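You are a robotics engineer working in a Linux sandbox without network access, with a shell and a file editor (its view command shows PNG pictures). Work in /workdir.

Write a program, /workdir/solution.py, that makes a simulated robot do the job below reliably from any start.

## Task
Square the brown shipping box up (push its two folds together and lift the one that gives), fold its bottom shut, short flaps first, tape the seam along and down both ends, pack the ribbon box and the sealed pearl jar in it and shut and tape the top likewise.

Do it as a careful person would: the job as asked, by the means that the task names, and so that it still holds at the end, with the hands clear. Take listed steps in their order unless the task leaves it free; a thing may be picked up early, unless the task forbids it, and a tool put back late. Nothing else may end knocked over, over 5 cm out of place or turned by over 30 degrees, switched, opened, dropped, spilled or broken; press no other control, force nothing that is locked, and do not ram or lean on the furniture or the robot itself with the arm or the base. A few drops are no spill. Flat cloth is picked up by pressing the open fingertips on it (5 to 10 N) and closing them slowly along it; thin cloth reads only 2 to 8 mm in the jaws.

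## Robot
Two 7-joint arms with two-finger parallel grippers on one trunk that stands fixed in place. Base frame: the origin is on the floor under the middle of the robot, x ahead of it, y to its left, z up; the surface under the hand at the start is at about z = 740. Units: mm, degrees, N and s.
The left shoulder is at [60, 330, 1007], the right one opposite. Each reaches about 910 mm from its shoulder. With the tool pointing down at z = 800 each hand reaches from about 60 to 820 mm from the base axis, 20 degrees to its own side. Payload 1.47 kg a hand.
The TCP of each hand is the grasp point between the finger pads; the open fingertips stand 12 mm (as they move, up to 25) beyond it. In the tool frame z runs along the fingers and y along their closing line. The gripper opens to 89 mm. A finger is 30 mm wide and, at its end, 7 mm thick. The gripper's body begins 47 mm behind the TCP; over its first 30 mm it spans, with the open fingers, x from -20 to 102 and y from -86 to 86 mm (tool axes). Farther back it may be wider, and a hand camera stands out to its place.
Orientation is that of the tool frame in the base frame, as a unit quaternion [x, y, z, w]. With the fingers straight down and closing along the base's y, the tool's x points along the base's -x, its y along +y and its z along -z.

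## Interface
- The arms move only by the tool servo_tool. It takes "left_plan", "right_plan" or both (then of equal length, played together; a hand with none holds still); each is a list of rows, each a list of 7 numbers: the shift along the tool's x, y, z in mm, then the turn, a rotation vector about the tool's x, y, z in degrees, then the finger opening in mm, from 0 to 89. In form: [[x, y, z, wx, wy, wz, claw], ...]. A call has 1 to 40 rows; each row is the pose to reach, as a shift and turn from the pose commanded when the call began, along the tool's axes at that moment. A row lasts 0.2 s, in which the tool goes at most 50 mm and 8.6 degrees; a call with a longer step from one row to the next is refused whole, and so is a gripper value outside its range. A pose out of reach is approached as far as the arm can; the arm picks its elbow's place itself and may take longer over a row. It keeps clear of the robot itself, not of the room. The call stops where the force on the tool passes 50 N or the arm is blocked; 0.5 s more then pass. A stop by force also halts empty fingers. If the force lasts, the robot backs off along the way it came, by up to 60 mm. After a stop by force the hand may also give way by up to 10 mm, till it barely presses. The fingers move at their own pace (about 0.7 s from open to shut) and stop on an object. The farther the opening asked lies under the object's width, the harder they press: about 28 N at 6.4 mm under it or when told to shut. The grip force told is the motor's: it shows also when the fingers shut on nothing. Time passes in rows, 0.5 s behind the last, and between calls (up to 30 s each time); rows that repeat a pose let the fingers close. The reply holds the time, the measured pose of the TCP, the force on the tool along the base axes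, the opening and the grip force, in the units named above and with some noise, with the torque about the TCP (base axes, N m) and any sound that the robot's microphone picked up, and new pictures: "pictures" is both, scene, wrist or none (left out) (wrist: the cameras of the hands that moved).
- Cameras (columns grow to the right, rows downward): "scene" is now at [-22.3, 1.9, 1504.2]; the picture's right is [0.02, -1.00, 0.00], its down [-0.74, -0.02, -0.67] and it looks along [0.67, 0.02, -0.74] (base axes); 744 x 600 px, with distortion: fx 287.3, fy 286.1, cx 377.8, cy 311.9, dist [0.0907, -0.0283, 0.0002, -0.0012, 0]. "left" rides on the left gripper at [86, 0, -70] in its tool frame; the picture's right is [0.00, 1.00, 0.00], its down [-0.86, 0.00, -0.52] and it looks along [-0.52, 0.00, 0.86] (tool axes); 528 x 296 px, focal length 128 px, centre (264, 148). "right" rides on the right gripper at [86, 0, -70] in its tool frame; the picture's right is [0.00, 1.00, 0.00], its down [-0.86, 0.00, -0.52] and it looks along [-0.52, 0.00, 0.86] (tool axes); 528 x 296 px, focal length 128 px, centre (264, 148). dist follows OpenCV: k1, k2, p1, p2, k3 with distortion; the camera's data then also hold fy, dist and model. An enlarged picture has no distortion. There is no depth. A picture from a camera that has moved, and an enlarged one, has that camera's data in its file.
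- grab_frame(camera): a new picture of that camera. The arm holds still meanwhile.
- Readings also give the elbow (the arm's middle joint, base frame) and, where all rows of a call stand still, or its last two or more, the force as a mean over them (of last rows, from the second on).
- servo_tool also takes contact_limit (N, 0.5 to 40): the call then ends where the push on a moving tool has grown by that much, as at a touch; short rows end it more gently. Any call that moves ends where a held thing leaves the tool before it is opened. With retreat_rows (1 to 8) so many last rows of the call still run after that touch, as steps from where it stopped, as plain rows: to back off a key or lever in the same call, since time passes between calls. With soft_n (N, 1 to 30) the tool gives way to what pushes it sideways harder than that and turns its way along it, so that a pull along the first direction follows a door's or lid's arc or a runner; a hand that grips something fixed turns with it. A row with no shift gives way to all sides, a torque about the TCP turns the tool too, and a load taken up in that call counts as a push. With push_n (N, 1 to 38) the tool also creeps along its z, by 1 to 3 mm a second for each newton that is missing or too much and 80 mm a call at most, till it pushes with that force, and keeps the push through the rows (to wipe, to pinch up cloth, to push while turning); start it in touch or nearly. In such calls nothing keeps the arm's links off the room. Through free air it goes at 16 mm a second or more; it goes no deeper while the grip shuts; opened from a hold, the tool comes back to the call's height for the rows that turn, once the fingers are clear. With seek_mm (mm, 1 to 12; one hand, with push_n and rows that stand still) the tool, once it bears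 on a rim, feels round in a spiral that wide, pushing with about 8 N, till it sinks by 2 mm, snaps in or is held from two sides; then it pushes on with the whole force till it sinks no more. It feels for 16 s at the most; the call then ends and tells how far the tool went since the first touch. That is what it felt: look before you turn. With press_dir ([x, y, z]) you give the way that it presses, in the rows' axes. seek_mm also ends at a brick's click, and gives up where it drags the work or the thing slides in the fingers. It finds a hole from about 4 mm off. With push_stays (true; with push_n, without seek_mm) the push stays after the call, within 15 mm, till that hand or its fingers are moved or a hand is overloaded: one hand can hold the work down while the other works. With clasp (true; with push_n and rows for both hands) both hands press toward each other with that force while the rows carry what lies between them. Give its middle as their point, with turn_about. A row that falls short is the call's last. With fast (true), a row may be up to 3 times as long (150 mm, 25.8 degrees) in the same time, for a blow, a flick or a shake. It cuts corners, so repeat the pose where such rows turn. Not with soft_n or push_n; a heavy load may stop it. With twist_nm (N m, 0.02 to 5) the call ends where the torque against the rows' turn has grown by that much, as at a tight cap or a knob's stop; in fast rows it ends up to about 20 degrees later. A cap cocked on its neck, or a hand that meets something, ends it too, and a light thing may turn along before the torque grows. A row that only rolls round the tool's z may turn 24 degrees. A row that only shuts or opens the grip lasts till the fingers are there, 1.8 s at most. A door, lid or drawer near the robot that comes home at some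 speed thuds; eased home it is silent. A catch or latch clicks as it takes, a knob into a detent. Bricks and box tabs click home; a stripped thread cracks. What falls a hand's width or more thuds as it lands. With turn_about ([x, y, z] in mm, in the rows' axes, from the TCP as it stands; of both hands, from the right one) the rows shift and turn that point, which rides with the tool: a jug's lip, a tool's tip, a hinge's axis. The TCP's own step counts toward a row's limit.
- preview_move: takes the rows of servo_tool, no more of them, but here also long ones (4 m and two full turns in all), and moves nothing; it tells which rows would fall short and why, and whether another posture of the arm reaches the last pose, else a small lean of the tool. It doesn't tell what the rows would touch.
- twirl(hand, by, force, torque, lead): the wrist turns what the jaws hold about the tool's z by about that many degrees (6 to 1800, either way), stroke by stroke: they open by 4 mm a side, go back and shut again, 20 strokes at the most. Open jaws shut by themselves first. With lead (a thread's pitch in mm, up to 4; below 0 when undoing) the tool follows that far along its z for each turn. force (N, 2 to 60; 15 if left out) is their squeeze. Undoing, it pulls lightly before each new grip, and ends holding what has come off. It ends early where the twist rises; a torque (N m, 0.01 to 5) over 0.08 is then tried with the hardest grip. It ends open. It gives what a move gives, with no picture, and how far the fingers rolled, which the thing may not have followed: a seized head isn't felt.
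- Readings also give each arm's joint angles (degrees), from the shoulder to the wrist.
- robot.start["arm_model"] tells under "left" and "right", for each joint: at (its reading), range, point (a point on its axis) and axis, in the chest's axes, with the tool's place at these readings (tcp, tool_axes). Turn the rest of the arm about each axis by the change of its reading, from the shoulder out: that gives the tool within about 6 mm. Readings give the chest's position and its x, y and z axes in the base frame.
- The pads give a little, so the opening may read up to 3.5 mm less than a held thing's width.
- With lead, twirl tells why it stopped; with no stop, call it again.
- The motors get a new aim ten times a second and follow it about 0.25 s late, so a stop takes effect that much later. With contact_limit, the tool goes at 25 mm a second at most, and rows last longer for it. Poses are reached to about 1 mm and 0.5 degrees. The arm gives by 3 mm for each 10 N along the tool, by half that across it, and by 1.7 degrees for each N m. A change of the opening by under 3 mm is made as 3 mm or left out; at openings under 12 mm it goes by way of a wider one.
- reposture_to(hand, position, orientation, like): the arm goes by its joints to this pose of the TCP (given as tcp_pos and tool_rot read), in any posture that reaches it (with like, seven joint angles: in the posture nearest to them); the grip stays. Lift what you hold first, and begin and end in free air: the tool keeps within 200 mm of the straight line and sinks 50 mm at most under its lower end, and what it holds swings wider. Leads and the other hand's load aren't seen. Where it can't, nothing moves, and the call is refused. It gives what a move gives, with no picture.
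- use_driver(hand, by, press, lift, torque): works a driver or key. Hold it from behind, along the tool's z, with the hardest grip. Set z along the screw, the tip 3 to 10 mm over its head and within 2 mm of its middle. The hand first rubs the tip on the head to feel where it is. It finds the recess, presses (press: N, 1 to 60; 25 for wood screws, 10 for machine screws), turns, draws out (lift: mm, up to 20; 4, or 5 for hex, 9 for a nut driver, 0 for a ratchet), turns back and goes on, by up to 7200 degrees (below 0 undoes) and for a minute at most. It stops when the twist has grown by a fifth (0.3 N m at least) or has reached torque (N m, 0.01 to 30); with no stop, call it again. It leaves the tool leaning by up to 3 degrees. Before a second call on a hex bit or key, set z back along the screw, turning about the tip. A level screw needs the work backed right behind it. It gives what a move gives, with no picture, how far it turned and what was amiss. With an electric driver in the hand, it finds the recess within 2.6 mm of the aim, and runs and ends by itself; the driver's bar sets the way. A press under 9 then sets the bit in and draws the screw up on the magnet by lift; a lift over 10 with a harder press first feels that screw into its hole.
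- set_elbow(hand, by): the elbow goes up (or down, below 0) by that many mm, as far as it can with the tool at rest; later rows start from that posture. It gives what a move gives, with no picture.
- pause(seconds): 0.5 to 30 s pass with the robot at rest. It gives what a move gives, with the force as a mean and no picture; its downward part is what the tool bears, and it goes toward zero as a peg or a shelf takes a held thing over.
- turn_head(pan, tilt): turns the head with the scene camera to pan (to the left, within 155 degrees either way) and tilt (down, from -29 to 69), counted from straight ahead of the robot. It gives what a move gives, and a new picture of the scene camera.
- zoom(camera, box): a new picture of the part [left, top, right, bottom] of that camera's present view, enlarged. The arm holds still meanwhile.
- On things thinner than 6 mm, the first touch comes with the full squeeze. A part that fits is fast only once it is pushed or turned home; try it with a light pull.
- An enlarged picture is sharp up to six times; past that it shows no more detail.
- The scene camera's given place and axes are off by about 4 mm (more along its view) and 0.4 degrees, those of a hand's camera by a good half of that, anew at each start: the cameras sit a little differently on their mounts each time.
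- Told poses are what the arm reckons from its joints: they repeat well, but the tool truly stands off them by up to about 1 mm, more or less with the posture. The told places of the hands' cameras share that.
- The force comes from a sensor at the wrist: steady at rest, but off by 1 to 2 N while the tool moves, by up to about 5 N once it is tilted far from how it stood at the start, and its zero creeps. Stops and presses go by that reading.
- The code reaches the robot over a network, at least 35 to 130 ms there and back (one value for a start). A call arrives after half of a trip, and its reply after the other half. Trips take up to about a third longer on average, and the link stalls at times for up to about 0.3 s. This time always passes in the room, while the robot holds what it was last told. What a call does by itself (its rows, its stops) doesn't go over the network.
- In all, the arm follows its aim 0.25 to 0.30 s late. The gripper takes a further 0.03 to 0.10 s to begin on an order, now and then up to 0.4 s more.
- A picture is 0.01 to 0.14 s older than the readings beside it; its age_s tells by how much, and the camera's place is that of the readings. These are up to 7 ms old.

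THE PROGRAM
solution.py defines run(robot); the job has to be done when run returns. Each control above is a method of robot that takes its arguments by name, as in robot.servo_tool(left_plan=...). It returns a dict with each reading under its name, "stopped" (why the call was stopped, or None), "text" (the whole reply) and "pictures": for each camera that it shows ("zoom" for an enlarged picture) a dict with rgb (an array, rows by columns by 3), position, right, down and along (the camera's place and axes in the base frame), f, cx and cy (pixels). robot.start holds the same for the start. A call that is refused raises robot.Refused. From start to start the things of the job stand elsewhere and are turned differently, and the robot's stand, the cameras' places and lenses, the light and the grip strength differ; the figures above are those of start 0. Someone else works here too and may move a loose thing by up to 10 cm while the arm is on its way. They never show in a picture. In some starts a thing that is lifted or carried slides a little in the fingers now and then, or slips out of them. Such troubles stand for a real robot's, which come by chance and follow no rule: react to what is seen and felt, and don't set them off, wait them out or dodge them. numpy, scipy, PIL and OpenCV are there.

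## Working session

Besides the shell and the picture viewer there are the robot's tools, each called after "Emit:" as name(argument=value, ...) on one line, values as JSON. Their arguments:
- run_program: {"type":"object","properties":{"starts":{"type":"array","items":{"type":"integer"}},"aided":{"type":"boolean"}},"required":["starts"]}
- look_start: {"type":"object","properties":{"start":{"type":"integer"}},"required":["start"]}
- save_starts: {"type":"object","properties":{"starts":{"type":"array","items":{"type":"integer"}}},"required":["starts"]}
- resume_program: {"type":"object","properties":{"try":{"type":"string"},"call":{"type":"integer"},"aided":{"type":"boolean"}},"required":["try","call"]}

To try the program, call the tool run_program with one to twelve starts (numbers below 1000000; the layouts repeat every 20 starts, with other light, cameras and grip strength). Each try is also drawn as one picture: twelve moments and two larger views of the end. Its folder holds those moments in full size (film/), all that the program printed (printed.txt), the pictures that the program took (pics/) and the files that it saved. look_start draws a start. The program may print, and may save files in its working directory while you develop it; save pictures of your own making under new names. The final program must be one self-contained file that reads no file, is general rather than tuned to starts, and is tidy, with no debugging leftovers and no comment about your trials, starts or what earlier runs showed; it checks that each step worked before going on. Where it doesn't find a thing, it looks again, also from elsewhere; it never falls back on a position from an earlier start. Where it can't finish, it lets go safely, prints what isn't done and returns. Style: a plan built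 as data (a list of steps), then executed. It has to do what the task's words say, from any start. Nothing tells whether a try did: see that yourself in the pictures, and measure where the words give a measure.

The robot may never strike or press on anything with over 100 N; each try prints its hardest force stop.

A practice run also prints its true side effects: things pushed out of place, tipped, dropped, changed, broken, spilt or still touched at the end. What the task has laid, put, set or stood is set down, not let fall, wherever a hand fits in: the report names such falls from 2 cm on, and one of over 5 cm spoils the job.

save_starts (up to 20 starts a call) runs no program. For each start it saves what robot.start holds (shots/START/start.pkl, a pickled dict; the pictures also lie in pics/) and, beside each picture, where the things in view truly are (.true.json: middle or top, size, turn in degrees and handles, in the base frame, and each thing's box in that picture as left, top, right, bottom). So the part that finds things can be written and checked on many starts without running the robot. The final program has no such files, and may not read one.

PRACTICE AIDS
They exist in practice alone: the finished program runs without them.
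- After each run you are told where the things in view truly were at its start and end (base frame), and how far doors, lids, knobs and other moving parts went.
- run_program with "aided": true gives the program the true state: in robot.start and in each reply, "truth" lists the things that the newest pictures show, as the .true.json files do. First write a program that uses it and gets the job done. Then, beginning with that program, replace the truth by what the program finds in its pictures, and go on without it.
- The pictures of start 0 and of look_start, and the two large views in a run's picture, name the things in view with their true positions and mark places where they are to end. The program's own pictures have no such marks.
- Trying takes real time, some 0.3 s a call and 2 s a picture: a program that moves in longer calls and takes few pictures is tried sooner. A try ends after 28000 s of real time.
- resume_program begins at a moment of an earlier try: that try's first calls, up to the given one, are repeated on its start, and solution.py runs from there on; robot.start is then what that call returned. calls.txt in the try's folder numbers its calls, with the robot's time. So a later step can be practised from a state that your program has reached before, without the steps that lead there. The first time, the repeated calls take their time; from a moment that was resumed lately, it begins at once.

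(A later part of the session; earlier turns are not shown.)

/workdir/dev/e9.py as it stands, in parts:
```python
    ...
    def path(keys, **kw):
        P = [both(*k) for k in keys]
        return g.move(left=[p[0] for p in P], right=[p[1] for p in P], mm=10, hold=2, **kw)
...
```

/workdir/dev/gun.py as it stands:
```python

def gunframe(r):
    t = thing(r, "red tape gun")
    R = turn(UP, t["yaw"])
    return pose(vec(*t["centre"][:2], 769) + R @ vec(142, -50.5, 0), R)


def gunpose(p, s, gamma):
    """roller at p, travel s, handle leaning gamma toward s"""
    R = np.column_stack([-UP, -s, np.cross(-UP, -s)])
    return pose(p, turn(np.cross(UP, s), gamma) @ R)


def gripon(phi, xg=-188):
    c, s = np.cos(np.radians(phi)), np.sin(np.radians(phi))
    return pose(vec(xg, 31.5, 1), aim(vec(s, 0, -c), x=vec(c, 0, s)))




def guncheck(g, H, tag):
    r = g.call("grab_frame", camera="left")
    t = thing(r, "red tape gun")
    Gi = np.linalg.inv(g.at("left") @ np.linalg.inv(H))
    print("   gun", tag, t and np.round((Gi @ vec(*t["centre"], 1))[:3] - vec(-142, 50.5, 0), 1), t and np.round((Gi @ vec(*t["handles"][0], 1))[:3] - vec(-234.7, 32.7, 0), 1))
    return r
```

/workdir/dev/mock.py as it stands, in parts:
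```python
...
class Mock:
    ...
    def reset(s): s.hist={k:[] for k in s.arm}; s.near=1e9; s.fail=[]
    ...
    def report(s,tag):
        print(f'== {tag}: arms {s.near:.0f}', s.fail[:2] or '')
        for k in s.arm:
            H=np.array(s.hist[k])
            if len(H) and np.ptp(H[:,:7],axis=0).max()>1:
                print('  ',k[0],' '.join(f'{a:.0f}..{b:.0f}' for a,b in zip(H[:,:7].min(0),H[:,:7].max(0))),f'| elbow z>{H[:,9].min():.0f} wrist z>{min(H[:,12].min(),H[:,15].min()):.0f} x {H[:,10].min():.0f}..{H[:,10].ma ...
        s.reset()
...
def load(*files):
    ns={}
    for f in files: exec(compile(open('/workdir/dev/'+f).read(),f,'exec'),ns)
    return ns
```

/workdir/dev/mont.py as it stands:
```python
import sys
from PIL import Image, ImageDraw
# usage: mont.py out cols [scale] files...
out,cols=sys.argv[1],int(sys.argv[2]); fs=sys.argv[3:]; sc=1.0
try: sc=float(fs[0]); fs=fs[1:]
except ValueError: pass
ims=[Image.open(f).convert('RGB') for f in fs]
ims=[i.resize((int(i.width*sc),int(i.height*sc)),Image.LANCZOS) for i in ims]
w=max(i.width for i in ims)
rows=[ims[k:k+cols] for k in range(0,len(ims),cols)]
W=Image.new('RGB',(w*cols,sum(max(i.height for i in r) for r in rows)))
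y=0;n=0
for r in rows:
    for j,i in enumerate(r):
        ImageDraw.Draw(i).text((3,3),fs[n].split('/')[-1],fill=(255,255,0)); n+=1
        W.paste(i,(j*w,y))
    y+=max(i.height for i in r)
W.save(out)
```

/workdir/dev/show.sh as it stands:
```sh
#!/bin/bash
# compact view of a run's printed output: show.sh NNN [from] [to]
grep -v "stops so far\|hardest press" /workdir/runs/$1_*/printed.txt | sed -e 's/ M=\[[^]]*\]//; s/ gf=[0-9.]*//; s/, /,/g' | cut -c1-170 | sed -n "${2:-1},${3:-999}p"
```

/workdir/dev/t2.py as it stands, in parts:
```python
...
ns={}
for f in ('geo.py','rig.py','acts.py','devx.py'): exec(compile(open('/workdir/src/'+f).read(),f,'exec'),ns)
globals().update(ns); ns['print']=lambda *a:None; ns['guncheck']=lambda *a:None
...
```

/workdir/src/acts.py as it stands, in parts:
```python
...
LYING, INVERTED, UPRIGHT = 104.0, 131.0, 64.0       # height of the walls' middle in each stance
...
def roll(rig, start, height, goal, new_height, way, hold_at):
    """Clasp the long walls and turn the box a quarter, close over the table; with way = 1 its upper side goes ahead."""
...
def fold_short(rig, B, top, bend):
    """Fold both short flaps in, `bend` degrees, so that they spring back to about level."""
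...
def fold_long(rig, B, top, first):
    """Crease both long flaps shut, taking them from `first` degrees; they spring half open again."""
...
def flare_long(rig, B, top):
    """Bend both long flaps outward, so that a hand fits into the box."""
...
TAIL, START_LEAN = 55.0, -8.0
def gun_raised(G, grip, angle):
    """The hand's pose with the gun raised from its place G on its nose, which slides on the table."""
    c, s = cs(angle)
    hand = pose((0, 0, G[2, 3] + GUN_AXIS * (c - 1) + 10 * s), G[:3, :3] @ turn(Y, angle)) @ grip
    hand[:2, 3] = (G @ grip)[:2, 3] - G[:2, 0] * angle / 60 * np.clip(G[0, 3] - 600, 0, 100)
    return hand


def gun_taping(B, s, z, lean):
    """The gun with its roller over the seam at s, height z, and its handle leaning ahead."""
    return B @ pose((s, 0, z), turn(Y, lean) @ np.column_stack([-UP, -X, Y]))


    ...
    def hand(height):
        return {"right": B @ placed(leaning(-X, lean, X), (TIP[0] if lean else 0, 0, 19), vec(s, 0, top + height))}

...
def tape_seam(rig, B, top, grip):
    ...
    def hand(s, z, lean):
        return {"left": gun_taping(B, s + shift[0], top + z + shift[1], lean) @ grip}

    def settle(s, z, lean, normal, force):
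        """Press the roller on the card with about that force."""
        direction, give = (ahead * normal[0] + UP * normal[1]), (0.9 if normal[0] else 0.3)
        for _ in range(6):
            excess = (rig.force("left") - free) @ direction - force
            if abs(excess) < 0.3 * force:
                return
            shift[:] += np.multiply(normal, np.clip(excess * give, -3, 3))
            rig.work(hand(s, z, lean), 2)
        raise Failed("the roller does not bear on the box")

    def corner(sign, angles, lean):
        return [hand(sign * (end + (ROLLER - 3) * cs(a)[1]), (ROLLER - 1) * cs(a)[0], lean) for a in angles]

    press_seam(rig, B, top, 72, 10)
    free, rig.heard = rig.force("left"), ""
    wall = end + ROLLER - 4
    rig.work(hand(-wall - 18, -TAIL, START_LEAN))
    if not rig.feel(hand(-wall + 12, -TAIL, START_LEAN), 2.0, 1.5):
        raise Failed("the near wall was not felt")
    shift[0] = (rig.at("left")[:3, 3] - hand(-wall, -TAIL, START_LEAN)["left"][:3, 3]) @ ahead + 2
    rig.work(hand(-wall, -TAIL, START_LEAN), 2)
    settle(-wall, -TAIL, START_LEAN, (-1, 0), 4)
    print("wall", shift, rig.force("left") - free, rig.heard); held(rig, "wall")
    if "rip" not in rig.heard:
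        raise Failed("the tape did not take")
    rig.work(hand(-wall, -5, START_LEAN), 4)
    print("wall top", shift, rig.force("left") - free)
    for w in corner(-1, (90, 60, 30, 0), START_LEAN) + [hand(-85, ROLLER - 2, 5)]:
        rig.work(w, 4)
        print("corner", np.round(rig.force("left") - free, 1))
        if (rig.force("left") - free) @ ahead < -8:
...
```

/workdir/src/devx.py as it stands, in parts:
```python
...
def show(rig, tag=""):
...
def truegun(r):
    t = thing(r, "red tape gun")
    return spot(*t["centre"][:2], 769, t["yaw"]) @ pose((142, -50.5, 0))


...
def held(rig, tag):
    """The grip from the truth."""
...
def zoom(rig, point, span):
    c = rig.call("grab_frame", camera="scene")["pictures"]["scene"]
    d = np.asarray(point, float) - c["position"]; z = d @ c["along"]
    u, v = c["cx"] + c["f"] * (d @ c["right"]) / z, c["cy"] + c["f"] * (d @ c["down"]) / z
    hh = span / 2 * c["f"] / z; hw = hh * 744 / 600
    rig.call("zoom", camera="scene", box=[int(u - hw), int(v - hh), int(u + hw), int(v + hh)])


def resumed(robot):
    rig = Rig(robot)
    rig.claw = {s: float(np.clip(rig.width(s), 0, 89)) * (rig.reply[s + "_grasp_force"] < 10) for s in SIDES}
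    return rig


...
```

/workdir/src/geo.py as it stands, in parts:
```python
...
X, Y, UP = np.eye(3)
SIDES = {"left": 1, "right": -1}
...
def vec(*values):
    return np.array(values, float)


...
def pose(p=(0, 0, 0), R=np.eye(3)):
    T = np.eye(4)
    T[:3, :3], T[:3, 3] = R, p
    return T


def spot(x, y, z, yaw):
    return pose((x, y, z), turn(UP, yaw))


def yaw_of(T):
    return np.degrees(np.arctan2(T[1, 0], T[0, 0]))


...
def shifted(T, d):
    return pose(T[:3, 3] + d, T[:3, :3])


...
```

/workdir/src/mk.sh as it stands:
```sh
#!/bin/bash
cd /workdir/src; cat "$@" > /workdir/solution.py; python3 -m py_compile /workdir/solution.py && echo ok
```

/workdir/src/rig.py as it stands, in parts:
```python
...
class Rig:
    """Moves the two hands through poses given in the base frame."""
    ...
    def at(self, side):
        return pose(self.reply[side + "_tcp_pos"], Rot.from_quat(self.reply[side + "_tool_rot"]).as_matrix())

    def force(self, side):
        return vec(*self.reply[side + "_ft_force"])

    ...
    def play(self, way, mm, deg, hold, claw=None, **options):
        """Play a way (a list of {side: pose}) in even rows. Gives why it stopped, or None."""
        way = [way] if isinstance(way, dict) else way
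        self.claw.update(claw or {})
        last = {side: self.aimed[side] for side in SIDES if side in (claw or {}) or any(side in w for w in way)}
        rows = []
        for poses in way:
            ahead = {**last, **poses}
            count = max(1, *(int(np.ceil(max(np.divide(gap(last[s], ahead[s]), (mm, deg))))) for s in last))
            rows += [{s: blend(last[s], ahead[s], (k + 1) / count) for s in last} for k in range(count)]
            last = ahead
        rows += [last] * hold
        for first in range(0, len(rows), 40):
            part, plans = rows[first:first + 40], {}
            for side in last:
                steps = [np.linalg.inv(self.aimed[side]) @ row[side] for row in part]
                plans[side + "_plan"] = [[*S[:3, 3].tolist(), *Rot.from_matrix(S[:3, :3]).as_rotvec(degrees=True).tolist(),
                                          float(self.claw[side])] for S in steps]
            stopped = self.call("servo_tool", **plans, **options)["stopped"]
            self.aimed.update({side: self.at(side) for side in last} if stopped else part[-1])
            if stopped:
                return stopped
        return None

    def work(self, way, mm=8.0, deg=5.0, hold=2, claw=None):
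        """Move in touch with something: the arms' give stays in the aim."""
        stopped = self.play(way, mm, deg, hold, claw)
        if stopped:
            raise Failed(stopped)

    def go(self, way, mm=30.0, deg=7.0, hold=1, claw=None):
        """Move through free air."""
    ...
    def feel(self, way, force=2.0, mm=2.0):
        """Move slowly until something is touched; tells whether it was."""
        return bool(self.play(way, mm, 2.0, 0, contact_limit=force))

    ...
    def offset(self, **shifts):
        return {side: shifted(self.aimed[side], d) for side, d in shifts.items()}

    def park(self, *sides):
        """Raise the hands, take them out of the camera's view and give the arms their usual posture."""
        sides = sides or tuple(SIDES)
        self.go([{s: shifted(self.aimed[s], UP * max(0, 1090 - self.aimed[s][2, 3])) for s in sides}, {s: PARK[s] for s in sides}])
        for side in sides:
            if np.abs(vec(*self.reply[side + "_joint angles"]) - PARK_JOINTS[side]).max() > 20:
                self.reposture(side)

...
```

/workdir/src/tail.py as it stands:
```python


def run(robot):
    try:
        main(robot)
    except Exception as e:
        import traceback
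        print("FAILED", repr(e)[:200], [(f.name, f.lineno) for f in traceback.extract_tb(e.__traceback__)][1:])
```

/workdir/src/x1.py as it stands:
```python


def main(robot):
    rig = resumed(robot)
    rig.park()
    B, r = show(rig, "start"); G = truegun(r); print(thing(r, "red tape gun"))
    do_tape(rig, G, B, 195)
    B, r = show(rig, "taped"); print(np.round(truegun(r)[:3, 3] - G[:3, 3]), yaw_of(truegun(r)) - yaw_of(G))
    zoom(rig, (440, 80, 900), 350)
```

View /workdir/runs/034_start0/film/11_166s.png

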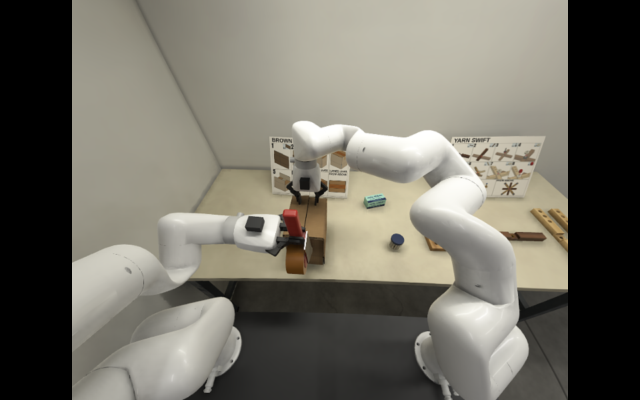

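```bash
cd /workdir; python3 - <<'E'
p='src/acts.py'; s=open(p).read()
a=s.index('    rig.work(hand(-wall - 18, -TAIL, START_LEAN))'); b=s.index('    print("wall", shift')
s=s[:a]+'''    shift[0] = -14
    rig.work(hand(-wall, -TAIL, START_LEAN))
    settle(-wall, -TAIL, START_LEAN, (-1, 0), 4)
'''+s[b:]
s=s.replace('for _ in range(6):\n            excess','for _ in range(10):\n            excess')
open(p,'w').write(s)
p='src/rig.py'; s=open(p).read()
s=s.replace('{side: self.at(side) for side in last} if stopped','{side: self.at(side) for side in SIDES} if stopped')
open(p,'w').write(s)
E
src/mk.sh geo.py rig.py acts.py devx.py x1.py tail.py
```

```text
ok
```

Emit:
resume_program(try="024_start0", call=69, aided=true)

```text
start 0: the program ran to its end; ended at 166 s after 31 calls; force stops 0; side effects: order carton back bottom is still touched; order carton front bottom is still touched; tape gun is still touched; picture: runs/035_start0/film.png
truly, at the start (base frame, mm): ribbon box middle [693.0, -241.0, 764.0], turned -74.0 degrees; brown shipping box inside top [450.0, 205.0, 813.0], turned -107.0 degrees; sealed pearl jar middle [437.0, -292.0, 771.0], turned 25.0 degrees; red tape gun middle [521.0, 445.0, 769.0], turned 2.0 degrees; brown shipping box left wall middle [511.0, 218.0, 748.0], turned to 2.0 degrees (shut 90.0, open 0.0); upper foot middle [500.0, -615.0, 753.0], turned -2.0 degrees; swift spindle middle [465.0, -517.0, 790.0], turned 90.0 degrees; brown shipping box left bottom flap middle [423.0, 245.0, 748.0], turned to 0.0 degrees (shut 90.0, open 0.0); brown shipping box left top flap middle [599.0, 190.0, 748.0], turned to 0.0 degrees (shut 90.0, open 0.0); bearing ring middle [525.0, -517.0, 768.0], turned 90.0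 degrees; yarn peg middle [445.0, -465.0, 789.0], turned 90.0 degrees; yarn peg middle [495.0, -465.0, 789.0], turned 90.0 degrees; brown shipping box front bottom flap middle [410.0, 218.0, 742.0], turned to 0.0 degrees (shut 90.0, open 0.0); brown shipping box front top flap middle [594.0, 160.0, 742.0], turned to 0.0 degrees (shut 90.0, open 0.0); yarn peg middle [545.0, -465.0, 789.0], turned 90.0 degrees; bearing ring middle [585.0, -517.0, 768.0], turned 90.0 degrees
truly, at the end (base frame, mm): brown shipping box middle [452.0, 157.0, 872.0], turned 178.0 degrees; ribbon box middle [693.0, -241.0, 764.0], turned -74.0 degrees; brown shipping box inside top [449.0, 85.0, 927.0], turned 178.0 degrees; sealed pearl jar middle [437.0, -292.0, 771.0], turned 25.0 degrees; brown shipping box left bottom flap middle [512.0, 85.0, 925.0], turned to 94.6 degrees (shut 90.0, open 0.0); red tape gun middle [262.0, 90.0, 1014.0], turned -1.0 degrees; brown shipping box front bottom flap middle [451.0, 122.0, 932.0], turned to 90.4 degrees (shut 90.0, open 0.0); brown shipping box back bottom flap middle [441.0, 50.0, 932.0], turned to 90.7 degrees (shut 90.0, open 0.0); brown shipping box left wall middle [547.0, 82.0, 871.0], turned to 87.3 degrees (shut 90.0, open 0.0); brown shipping box back wall middle [440.0, 14.0, 872.0], turned to 92.7 degrees (shut 90.0, open 0.0); brown shipping box right bottom flap middle [379.0, 87.0, 922.0], turned to 101.9 degrees (shut 90.0, open 0.0); brown shipping box left top flap middle [547.0, 82.0, 779.0], turned to 0.0 degrees (shut 90.0, open 0.0); brown shipping box right wall middle [344.0, 89.0, 872.0], turned to 87.3 degrees (shut 90.0, open 0.0); brown shipping box front top flap middle [451.0, 156.0, 776.0], turned to 2.0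 degrees (shut 90.0, open 0.0); brown shipping box back top flap middle [439.0, 14.0, 776.0], turned to -0.2 degrees (shut 90.0, open 0.0); brown shipping box right top flap middle [343.0, 89.0, 780.0], turned to -0.0 degrees (shut 90.0, open 0.0)
truly, parts that move: brown shipping box left wall turns from 90 (shut) to 0 (open) degrees: 2 at the start, 2 to 87.3 on the way, 87.3 at the end; brown shipping box left bottom flap turns from 90 (shut) to 0 (open) degrees: 0 at the start, 0 to 100.1 on the way, 94.6 at the end; brown shipping box left top flap turns from 90 (shut) to 0 (open) degrees: 0 at the start, 0 to 0 on the way, 0 at the end; brown shipping box front bottom flap turns from 90 (shut) to 0 (open) degrees: 0 at the start, 0 to 90.4 on the way, 90.4 at the end; brown shipping box front top flap turns from 90 (shut) to 0 (open) degrees: 0 at the start, 0 to 2 on the way, 2 at the end; brown shipping box back bottom flap turns from 90 (shut) to 0 (open) degrees: 48.6 at the start, 48.6 to 90.7 on the way, 90.7 at the end; brown shipping box right bottom flap turns from 90 (shut) to 0 (open) degrees: 101.9 at the start, 101.9 to 101.9 on the way, 101.9 at the end; brown shipping box back wall turns from 90 (shut) to 0 (open) degrees: 92.8 at the start, 92.7 to 92.8 on the way, 92.7 at the end
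[start] fbf=48 rbf=102 lbf=100 bbf=49 ([445, 84, 900], -2.0)
{'name': 'red tape gun', 'centre': [521.0, 445.0, 769.0], 'size': [307.0, 125.0, 58.0], 'yaw': 2.0, 'tilt': 0, 'foot_top_z': [740.0, 798.0], 'handles': [[429.0, 424.0, 769.0]]}
  held grip roller off [-0.1  0.5  0.1] turn -0.0 w 22.1 27.6
[ 0.  -0.2 -3.9]
  held raised roller off [ 0.7  0.4 -3.7] turn 1.1 w 22.1 27.6
[ 0.3  0.1 -4. ]
  held raised roller off [ 1.7  0.3 -2.6] turn 0.9 w 22.1 27.6
  held beside roller off [ 1.  -0.5 -0.8] turn 0.6 w 22.1 27.3
  held ready roller off [ 1.1 -0.3 -1.6] turn 0.9 w 22.1 28.5
held 12 13.799999999999999 -1.3160699722359368
[] lbf=95 fbf=90 bbf=91 lw=87 rbf=102 ([445, 86, 872], -2.0)
wall [-2.75229235  0.        ] [-3.1  0.3  0.4] 
  held wall roller off [ 1.5 -0.3 -0.5] turn 0.6 w 22.1 27.2
FAILED Failed('the tape did not take') [('main', 522), ('do_tape', 509), ('tape_seam', 396)]
```

```bash
cd /workdir; grep -n "heard\|sound" -B3 -A3 dev/base.py dev/box.py dev/gun.py | head -60; grep -n "heard" runs/026_start0/printed.txt | head -3; grep -n "sound\|heard" runs/026_start0/solution.py; sed -n 20,40p runs/026_start0/printed.txt | cut -c1-200
```

```text
25:    heard: rip
30:    heard: rip, rip
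33:    heard: rip
[24] -12 |r d[0 1 7] F[-0.2  0.  11.3] w61
[25]  {'lbf': 99.8, 'fbf': 89.2, 'bbf': 90.6, 'lw': 87.2, 'rbf': 101.8, 'ftf': 1.5, 'btf': 0.8} {'f': [451, 156, 871, 178.0, 90], 'inside': [448, 84, 926, 178.0, None]}
[26] -122 |l d[ 0 -1  0] F[ 1.6 -0.6 -4. ] w22 |r d[0 1 7] F[-0.2 -0.1 11.2] w61
[27] -118 |l d[ 0 -1  0] F[ 1.5 -0.5 -3.9] w22 |r d[0 1 7] F[-0.1  0.  11.4] w61
[28] -115 |l d[ 0 -1 -1] F[-0.9 -0.2 -4. ] w22 |r d[0 1 7] F[ 0.1  0.  11.4] w61
    heard: rip
[29] -112 |l d[-1 -1 -1] F[-2.  -0.3 -3.7] w22 |r d[1 1 7] F[ 0.9  0.2 11.1] w61
[30] -109 |l d[-1 -1 -2] F[-3.4 -0.3 -3.7] w22 |r d[2 1 7] F[ 2.   0.2 10.7] w61
   gun wall [-0.  -0.6 -1.2] [-0.4 -1.5 -1.8]
[32] up |l d[-1 -2 -2] F[-2.8 -0.1 -3.6] w22 |r d[2 1 7] F[ 2.6 -0.1 10.7] w61
    heard: rip, rip
[33]  {'lbf': 99.7, 'fbf': 90.6, 'bbf': 90.6, 'lw': 87.2, 'rbf': 101.8, 'ftf': 1.4, 'btf': 0.8} {'f': [452, 156, 872, 178.0, 90], 'inside': [450, 84, 927, 178.0, None]}
[34] 30 |l d[-1 -1 -1] F[-1.  -0.6 -2.9] w22 |r d[0 1 7] F[ 0.3 -0.4 11.4] w61
    heard: rip
[35] 60 |l d[ 1 -1  1] F[ 0.8 -0.7  1. ] w22 |r d[0 1 7] F[ 0.2 -0.4 11.1] w61
[36] 90 |l d[ 1 -1  0] F[ 1.5 -0.7 -2.9] w22 |r d[0 1 7] F[-0.1 -0.4 11.4] w61
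[37] top |l d[ 1 -1  2] F[0.8 0.  3.6] w22 |r d[0 1 7] F[ 0.1 -0.4 11.2] w61
    heard: rip
[38]  {'lbf': 99.5, 'fbf': 90.6, 'bbf': 90.7, 'lw': 87.2, 'rbf': 101.8, 'ftf': 1.5, 'btf': 0.8} {'f': [451, 156, 871, 178.0, 90], 'inside': [449, 84, 926, 178.0, None]}
```

```bash
cd /workdir; grep -n "def say" -A16 runs/026_start0/solution.py; grep -n "def call" -A14 runs/026_start0/solution.py
```

```text
146:def say(g, tag, *sides):
147-    r = g.r
148-    o = f"[{g.n}] {tag}" + (" STOP " + r["stopped"][11:75] if r["stopped"] else "")
149-    for s in sides or SIDES:
150-        o += f" |{s[0]} d{np.round(g.at(s)[:3,3]-g.cmd[s][:3,3]).astype(int)} F{np.round(r[s+'_ft_force'],1)} w{r[s+'_gripper_width']:.0f}"
151-    extra = [l[:110] for l in r["text"].split("\n") if not l.startswith(("t:", "left_", "right_", "chest", "head pan", "stopped", "stops so", "hardest")) and "joints allow" not in l]
152-    print(o, *extra, sep="\n    ")
153-
154-
155-def boxtruth(r):
156-    for t in r.get("truth") or []:
157-        if "shipping" in t["name"] or "tape" in t["name"]:
158-            print("    ", t["name"].replace("brown shipping box", "B"), t.get("centre", t.get("top")), *[f"{k}={t[k]}" for k in ("now", "yaw", "tilt", "size", "handles") if k in t and not (k=="handles" and "flap" in t["name"])])
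159-
160-
161-def go(g, s, T, seed):
162-    q = g.arms[s].solve(T, seed, 100)
80:    def call(self, name, **kw):
81-        self.n += 1
82-        r = getattr(self.robot, name)(**kw)
83-        if "left_tcp_pos" in r:
84-            self.r = r
85-        return r
86-
87-    def move(self, left=None, right=None, claw=None, mm=30.0, deg=7.0, hold=0, **kw):
88-        ways = {s: ([w] if isinstance(w, np.ndarray) else list(w)) for s, w in (("left", left), ("right", right)) if w is not None}
89-        claw = claw or {}
90-        for s in claw:
91-            ways.setdefault(s, [self.cmd[s]])
92-        legs = max(len(w) for w in ways.values())
93-        rows = {s: [] for s in ways}
94-        prev = {s: self.cmd[s] for s in ways}
```

```bash
cd /workdir; ls runs/027_start0/pics runs/028_start0/pics runs/029_start0/pics | grep -v json | tr '\n' ' '; tail -25 runs/028_start0/solution.py; dev/show.sh 028 | head -20
```

```text
runs/027_start0/pics: 138_zoom.png 142_scene.png 145_scene.png 147_scene.png 149_scene.png 150_zoom.png 154_scene.png 159_scene.png 161_scene.png 163_scene.png 170_scene.png 172_scene.png 173_zoom.png  runs/028_start0/pics: 092_zoom.png 094_scene.png 099_left.png 101_left.png  runs/029_start0/pics: 092_zoom.png 094_scene.png 099_left.png 101_left.png 104_left.png 
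def do_tape(rig, G, B, top):
    rig.go([{"left": shifted(G @ GUN_GRIP, 120 * UP)}], claw={"left": 54})
    rig.go({"left": G @ GUN_GRIP}, 15); rig.grip("left", 0); guncheck(rig, GUN_GRIP, "grip")
    rig.work([{"left": gun_raised(G, GUN_GRIP, a)} for a in range(6, 61, 6)], 12); guncheck(rig, GUN_GRIP, "raised")
    rig.go(gun_transit(G, B, top, GUN_GRIP), 20, 6); guncheck(rig, GUN_GRIP, "ready")
    tape_seam(rig, B, top, GUN_GRIP); guncheck(rig, GUN_GRIP, "taped")
    high = gun_raised(G, GUN_GRIP, 60)
    side = shifted(rig.aimed["left"], 220 * Y)
    rig.go([{"left": side}, {"left": shifted(high, 90 * UP)}, {"left": shifted(high, 12 * UP)}], 20, 6)
    print(rig.feel({"left": shifted(high, -10 * UP)}, 1.5), rig.at("left")[2, 3] - high[2, 3])
    rig.work([{"left": gun_raised(G, GUN_GRIP, a)} for a in range(60, -1, -6)], 10); guncheck(rig, GUN_GRIP, "laid")
    rig.grip("left", 54); rig.go(rig.offset(left=100 * UP)); rig.park()


def run(robot):
    rig = resumed(robot)
    rig.park()
    B, r = show(rig, "start"); G = truegun(r)
    do_tape(rig, G, B, 195)
    B, r = show(rig, "taped"); print(np.round(truegun(r)[:3, 3] - G[:3, 3]), yaw_of(truegun(r)) - yaw_of(G))
    W = spot(400, 60, 740, 0)
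    roll(rig, B, INVERTED, W, LYING, -1, vec(0, 0, 20)); rig.park(); show(rig, "lying"); zoom(rig, (400, 60, 850), 350)
    roll(rig, W, LYING, W, UPRIGHT, -1, vec(35, 0, 30)); rig.park(); B, r = show(rig, "upright")
    flare_long(rig, B, 128); rig.park(); show(rig, "flared"); zoom(rig, (400, 60, 850), 350)
[start] fbf=48 rbf=102 lbf=100 bbf=49 None
  gun grip [ 1.4 -2.7 -1. ] [ 0.3 -3.3 -0.8]
  gun raised [ 1.  -3.2 -2. ] [ 0.4 -1.9  0.2]
Traceback (most recent call last):
  File "solution.py",line 493,in run
    do_tape(rig,G,B,195)
    ~~~~~~~^^^^^^^^^^^^^^^^
  File "solution.py",line 479,in do_tape
    rig.go(gun_transit(G,B,top,GUN_GRIP),20,6); guncheck(rig,GUN_GRIP,"ready")
           ~~~~~~~~~~~^^^^^^^^^^^^^^^^^^^^^
  File "solution.py",line 345,in gun_transit
    raised,ready = gun_raised(G,grip,60),gun_taping(B,-LONG / 2 - 36,top - TAIL,5) @ grip
                                             ~~~~~~~~~~^^^^^^^^^^^^^^^^^^^^^^^^^^^^^^^^^^
  File "solution.py",line 340,in gun_taping
    return B @ pose((s,0,z),turn(Y,lean) @ np.column_stack([-UP,-X,Y]))
           ~~^~~~~~~~~~~~~~~~~~~~~~~~~~~~~~~~~~~~~~~~~~~~~~~~~~~~~~~~~~~~~~~~
```

```bash
cd /workdir; tail -4 runs/027_start0/calls.txt; cat > src/x2.py <<'E'


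def main(robot):
    rig = resumed(robot)
    G = spot(521, 445, 769, 2) @ pose((142, -50.5, 0))
    rig.go([rig.offset(right=50 * UP), rig.offset(right=90 * UP - 200 * Y)])
    B, r = show(rig, "start")
    grip = held(rig, "taped")
    rig.go({"left": gun_taping(B, 40, 195 + 60, 5) @ grip})
    high = gun_raised(G, grip, 60)
    side = shifted(rig.aimed["left"], 150 * Y)
    rig.go([{"left": side}, {"left": shifted(high, 90 * UP)}, {"left": shifted(high, 12 * UP)}], 20, 6)
    print(rig.feel({"left": shifted(high, -10 * UP)}, 1.5), rig.at("left")[2, 3] - high[2, 3])
    for part in (range(60, 29, -6), range(24, -1, -6)):
        rig.work([{"left": gun_raised(G, grip, a)} for a in part], 10); held(rig, "laid"); print(rig.force("left"))
    rig.grip("left", 54); rig.go(rig.offset(left=100 * UP)); rig.park()
    B, r = show(rig, "taped"); print(np.round(truegun(r)[:3, 3] - G[:3, 3]), yaw_of(truegun(r)) - yaw_of(G)); zoom(rig, (400, 60, 850), 350)
    W = spot(400, 60, 740, -20)
    roll(rig, B, INVERTED, W, LYING, -1, vec(0, 0, 20)); rig.park(); show(rig, "lying"); zoom(rig, (400, 60, 850), 350)
    roll(rig, W, LYING, W, UPRIGHT, -1, vec(35, 0, 30)); rig.park(); B, r = show(rig, "upright"); zoom(rig, (400, 60, 850), 350)
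    flare_long(rig, B, 128); rig.park(); show(rig, "flared"); zoom(rig, (400, 60, 850), 350)
E
src/mk.sh geo.py rig.py acts.py devx.py x2.py tail.py
```

```text
138 231.9 s grab_frame
139 236.1 s servo_tool
140 236.2 s grab_frame
141 236.2 s zoom
ok
```

Emit:
resume_program(try="027_start0", call=141, aided=true)

```text
start 0: the program ran to its end; ended at 289 s after 27 calls; force stops 0; side effects: none; picture: runs/036_start0/film.png
truly, at the start (base frame, mm): ribbon box middle [693.0, -241.0, 764.0], turned -74.0 degrees; brown shipping box inside top [450.0, 205.0, 813.0], turned -107.0 degrees; sealed pearl jar middle [437.0, -292.0, 771.0], turned 25.0 degrees; red tape gun middle [521.0, 445.0, 769.0], turned 2.0 degrees; brown shipping box left wall middle [511.0, 218.0, 748.0], turned to 2.0 degrees (shut 90.0, open 0.0); upper foot middle [500.0, -615.0, 753.0], turned -2.0 degrees; swift spindle middle [465.0, -517.0, 790.0], turned 90.0 degrees; brown shipping box left bottom flap middle [423.0, 245.0, 748.0], turned to 0.0 degrees (shut 90.0, open 0.0); brown shipping box left top flap middle [599.0, 190.0, 748.0], turned to 0.0 degrees (shut 90.0, open 0.0); bearing ring middle [525.0, -517.0, 768.0], turned 90.0 degrees; yarn peg middle [445.0, -465.0, 789.0], turned 90.0 degrees; yarn peg middle [495.0, -465.0, 789.0], turned 90.0 degrees; brown shipping box front bottom flap middle [410.0, 218.0, 742.0], turned to 0.0 degrees (shut 90.0, open 0.0); brown shipping box front top flap middle [594.0, 160.0, 742.0], turned to 0.0 degrees (shut 90.0, open 0.0); yarn peg middle [545.0, -465.0, 789.0], turned 90.0 degrees; bearing ring middle [585.0, -517.0, 768.0], turned 90.0 degrees
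truly, at the end (base frame, mm): brown shipping box middle [419.0, 128.0, 843.0], turned -110.0 degrees; ribbon box middle [693.0, -241.0, 764.0], turned -74.0 degrees; brown shipping box inside top [343.0, 79.0, 847.0], turned -110.0 degrees; sealed pearl jar middle [437.0, -292.0, 771.0], turned 25.0 degrees; brown shipping box back wall middle [369.0, -7.0, 844.0], turned to 92.7 degrees (shut 90.0, open 0.0); brown shipping box left wall middle [396.0, 65.0, 945.0], turned to 87.3 degrees (shut 90.0, open 0.0); brown shipping box back bottom flap middle [325.0, 47.0, 842.0], turned to 90.6 degrees (shut 90.0, open 0.0); brown shipping box left bottom flap middle [345.0, 83.0, 910.0], turned to 93.9 degrees (shut 90.0, open 0.0); brown shipping box front bottom flap middle [350.0, 115.0, 845.0], turned to 90.4 degrees (shut 90.0, open 0.0); brown shipping box back top flap middle [460.0, -40.0, 844.0], turned to 0.3 degrees (shut 90.0, open 0.0); brown shipping box front top flap middle [509.0, 94.0, 843.0], turned to 1.2 degrees (shut 90.0, open 0.0); brown shipping box left top flap middle [483.0, 33.0, 945.0], turned to 0.0 degrees (shut 90.0, open 0.0); brown shipping box right bottom flap middle [346.0, 73.0, 777.0], turned to 101.3 degrees (shut 90.0, open 0.0); brown shipping box right wall middle [393.0, 56.0, 742.0], turned to 87.3 degrees (shut 90.0, open 0.0); brown shipping box right top flap middle [479.0, 24.0, 742.0], turned to 1.2 degrees (shut 90.0, open 0.0); red tape gun middle [524.0, 442.0, 769.0], turned 2.0 degrees
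truly, parts that move: brown shipping box left wall turns from 90 (shut) to 0 (open) degrees: 2 at the start, 2 to 87.3 on the way, 87.3 at the end; brown shipping box left bottom flap turns from 90 (shut) to 0 (open) degrees: 0 at the start, 0 to 99.5 on the way, 93.9 at the end; brown shipping box left top flap turns from 90 (shut) to 0 (open) degrees: 0 at the start, 0 to 0 on the way, 0 at the end; brown shipping box front bottom flap turns from 90 (shut) to 0 (open) degrees: 0 at the start, 0 to 90.6 on the way, 90.4 at the end; brown shipping box front top flap turns from 90 (shut) to 0 (open) degrees: 0 at the start, 0 to 3 on the way, 1.2 at the end; brown shipping box back bottom flap turns from 90 (shut) to 0 (open) degrees: 90.7 at the start, 90.6 to 90.7 on the way, 90.6 at the end; brown shipping box back wall turns from 90 (shut) to 0 (open) degrees: 92.8 at the start, 92.7 to 92.8 on the way, 92.7 at the end; brown shipping box right bottom flap turns from 90 (shut) to 0 (open) degrees: 101.8 at the start, 101.3 to 101.8 on the way, 101.3 at the end
[start] bbf=91 lbf=95 rbf=102 lw=87 fbf=90 ([445, 84, 871], -2.0)
  held taped roller off [  0.8  -1.1 -21.4] turn 6.9 w 22.1 28.0
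True -4.3437465681736285
  held laid roller off [  0.2   0.2 -17. ] turn 5.2 w 22.1 27.8
[ 0.  -0.1 -3.3]
  held laid roller off [ -0.2   0.4 -19.9] turn 6.1 w 22.1 27.3
[-0.1 -0.1 -3.3]
[taped] fbf=90 rbf=102 lbf=95 bbf=91 ([445, 84, 900], -2.0)
[ 3. -3.  0.] 0.0
FAILED Failed('the left hand fell short of its place') [('main', 534), ('roll', 269), ('go', 155)]
```

```bash
cd /workdir; ls runs/036_start0/pics | grep png; python3 dev/mont.py pics/m.png 2 runs/036_start0/pics/*zoom.png; tail -8 runs/036_start0/calls.txt
```

```text
178_zoom.png
180_scene.png
181_left.png
187_left.png
189_left.png
195_scene.png
196_scene.png
197_zoom.png
161 273.6 s servo_tool
162 275.2 s servo_tool
163 276.6 s servo_tool
164 278.0 s servo_tool
165 284.8 s servo_tool
166 285.5 s servo_tool
167 286.9 s servo_tool
168 289.1 s servo_tool
```

View /workdir/pics/m.png

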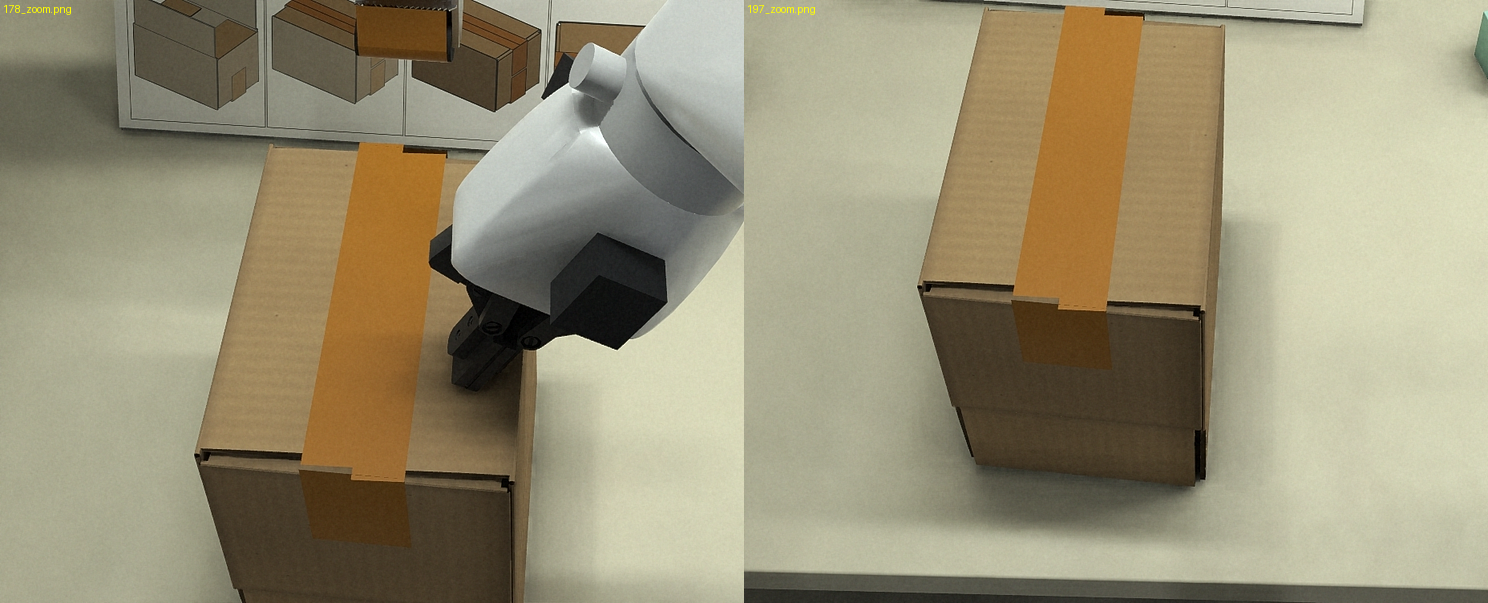

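```bash
cd /workdir; sed -n 269p solution.py; python3 - <<'E'
from PIL import Image
import glob
f=sorted(glob.glob('runs/036_start0/film/*'))
print(f[-3:])
im=Image.open('runs/036_start0/film.png'); print(im.size)
a=im.crop((0,600,1280,1000)); a.save('pics/m.png')
b=Image.open(f[-1]).crop((220,120,420,300)).resize((800,720),Image.LANCZOS)
W=Image.new('RGB',(1280,1120)); W.paste(a,(0,0)); W.paste(b,(0,400)); W.save('pics/m.png')
E
```

```text
    rig.go(rig.offset(left=30 * across + 80 * UP, right=-30 * across + 80 * UP))
['runs/036_start0/film/09_267s.png', 'runs/036_start0/film/10_285s.png', 'runs/036_start0/film/11_289s.png']
(1280, 1000)
```

View /workdir/pics/m.png

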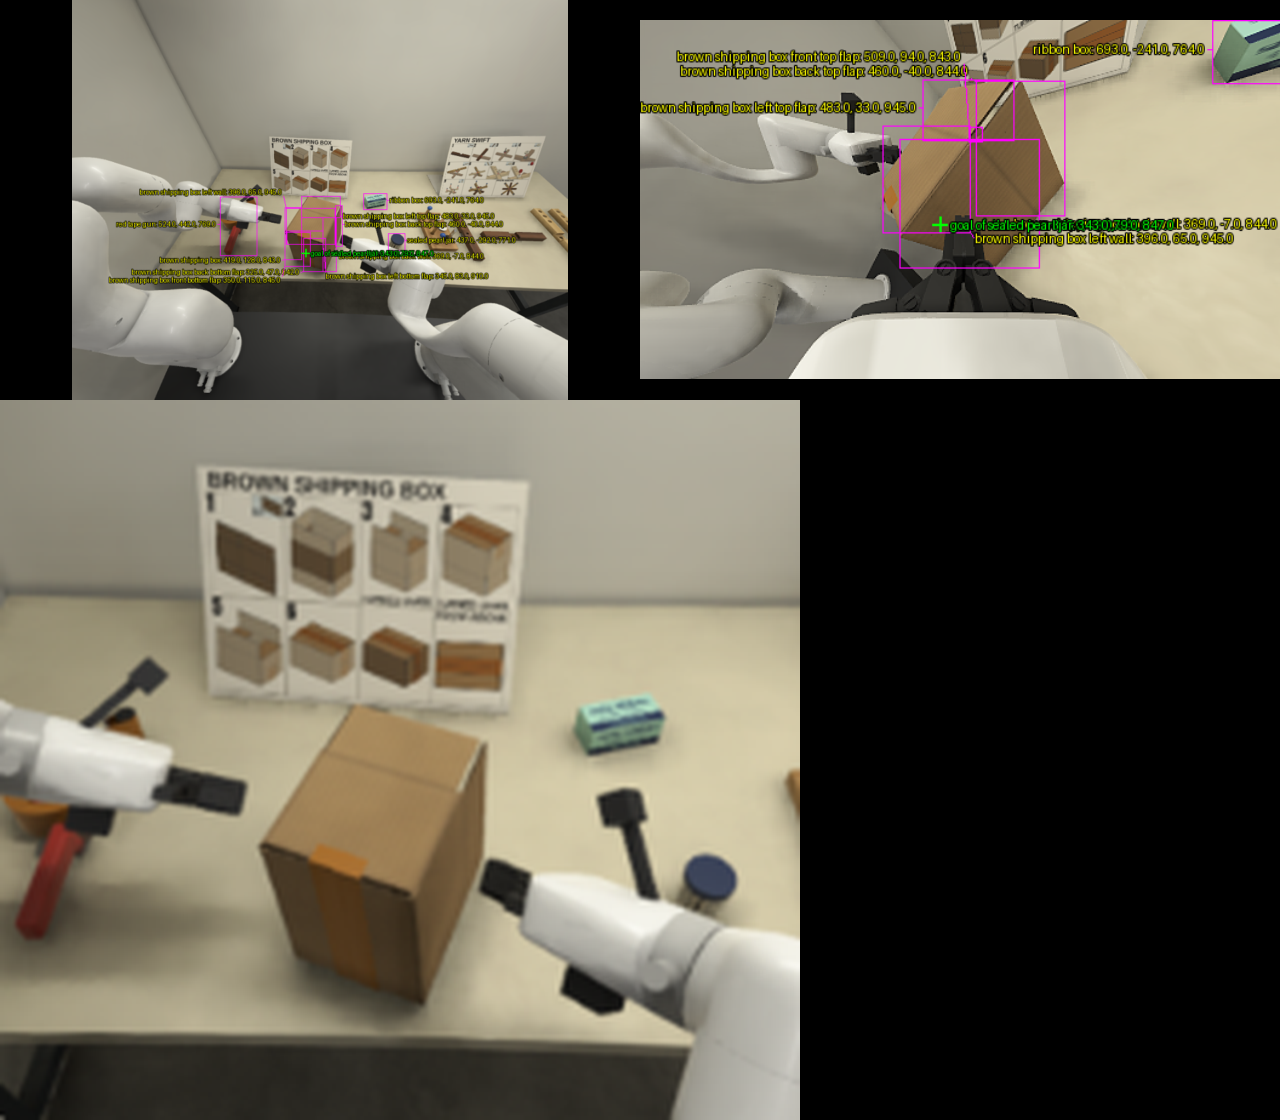

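```bash
cd /workdir; cat > dev/t3.py <<'E'
import sys; sys.path.insert(0,'/workdir/dev')
from mock import *
old=load('base.py','kin.py')
ns={}
for f in ('geo.py','rig.py','acts.py','devx.py'): exec(compile(open('/workdir/src/'+f).read(),f,'exec'),ns)
globals().update(ns); ns['print']=lambda *a:None
m=Mock(old); rig=Rig(m); rig.park(); m.reset()
k=[0]
def force(side):
    k[0]+=1; return vec(0,SIDES[side]*k[0]*3,0)
rig.force=force
xb,yb,y0,y1,y2=map(float,sys.argv[1:6])
roll(rig,spot(xb,yb,740,y0),INVERTED,spot(xb,yb,740,y1),LYING,-1,vec(0,0,20)); m.report('roll1'); rig.park(); m.reset()
roll(rig,spot(xb,yb,740,y1),LYING,spot(xb,yb,740,y2),UPRIGHT,-1,vec(35,0,30)); m.report('roll2'); rig.park(); m.reset()
roll(rig,spot(xb,yb,740,y1),LYING,spot(xb,yb,740,y0),INVERTED,1,vec(0,0,0)); m.report('roll0'); rig.park(); m.reset()
B=spot(xb,yb,740,y2)
flare_long(rig,B,128); m.report('flare'); rig.park(); m.reset()
for top in (128,195):
    fold_short(rig,B,top,160); m.report('short'); rig.park(); m.reset()
    fold_long(rig,B,top,-60); m.report('long'); rig.park(); m.reset()
E
python3 dev/t3.py 400 60 -20 -20 -20 | cut -c1-150;  python3 dev/t3.py 400 60 0 0 0 | cut -c1-150 | head -9
```

```text
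== roll1: arms 337 [('right', [343.0, -25.0, 863.0]), ('right', [343.0, -25.0, 858.0])]
   l -5..4 -24..33 -12..-5 95..146 0..78 74..118 -116..-2 | elbow z>1224 wrist z>897 x 329..564
   r 0..20 -46..-0 -3..51 118..176 5..173 30..93 -117..18 | elbow z>1241 wrist z>924 x 142..338
== roll2: arms 337 [('right', [336.0, -22.0, 867.0]), ('right', [333.0, -21.0, 858.0])]
   l -7..4 -23..40 -11..-4 87..148 1..78 73..118 -117..-0 | elbow z>1197 wrist z>892 x 332..595
   r 0..22 -44..7 -4..40 118..176 5..172 29..92 -115..15 | elbow z>1248 wrist z>932 x 140..373
== roll0: arms 337 [('right', [344.0, -78.0, 969.0]), ('right', [345.0, -77.0, 945.0])]
   l -1..36 -32..41 -43..-9 95..143 1..83 67..123 -115..-12 | elbow z>1200 wrist z>902 x 296..574
   r 1..163 -66..-34 -129..3 124..181 -11..58 -87..86 -19..34 | elbow z>1122 wrist z>893 x 137..311
== flare: arms 147 
   l -1..13 -28..-4 -5..12 118..136 -1..16 50..91 -14..-1 | elbow z>1290 wrist z>1030 x 309..384
   r 1..9 -30..-8 2..36 119..147 2..23 36..90 5..55 | elbow z>1287 wrist z>1030 x 271..303
== short: arms 125 
   l -3..22 -28..37 -6..19 60..116 -6..1 52..99 -9..20 | elbow z>1212 wrist z>1005 x 305..539
   r 3..46 -29..14 -0..26 110..121 -25..1 46..91 -94..-4 | elbow z>1280 wrist z>1005 x 189..331
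== long: arms 186 
   l -4..21 -26..21 -18..-6 115..135 3..56 59..100 -59..-12 | elbow z>1261 wrist z>958 x 318..488
   r 1..39 -48..-3 -10..10 122..171 6..115 14..88 -58..20 | elbow z>1241 wrist z>958 x 205..295
== short: arms 95 
   l 3..28 -28..43 -11..13 38..116 -5..1 62..115 -7..17 | elbow z>1186 wrist z>1072 x 304..538
   r 15..58 -29..7 -9..14 100..117 -19..-2 56..92 -99..0 | elbow z>1288 wrist z>1072 x 184..334
== long: arms 186 
   l 3..26 -26..15 -25..-12 111..132 1..55 66..107 -52..-9 | elbow z>1278 wrist z>1025 x 318..483
   r 13..49 -54..-13 -20..7 121..170 1..101 18..89 -40..32 | elbow z>1220 wrist z>1025 x 194..295
== roll1: arms 337 
   l -2..8 -25..16 -17..-8 113..166 1..102 58..104 -121..1 | elbow z>1274 wrist z>897 x 251..450
   r 0..18 -26..16 -3..11 116..166 5..131 47..95 -124..10 | elbow z>1275 wrist z>897 x 253..444
== roll2: arms 337 
   l -3..7 -24..23 -17..-7 112..168 1..102 59..104 -122..0 | elbow z>1255 wrist z>892 x 241..485
   r -18..-1 -26..24 13..30 115..169 11..133 50..96 -126..9 | elbow z>1254 wrist z>892 x 241..477
== roll0: arms 337 
   l -2..86 -46..34 -89..-8 122..165 1..95 36..113 -123..-11 | elbow z>1235 wrist z>902 x 238..462
   r 1..74 -45..29 -61..-1 123..163 5..129 22..98 -120..-2 | elbow z>1248 wrist z>902 x 236..451
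```

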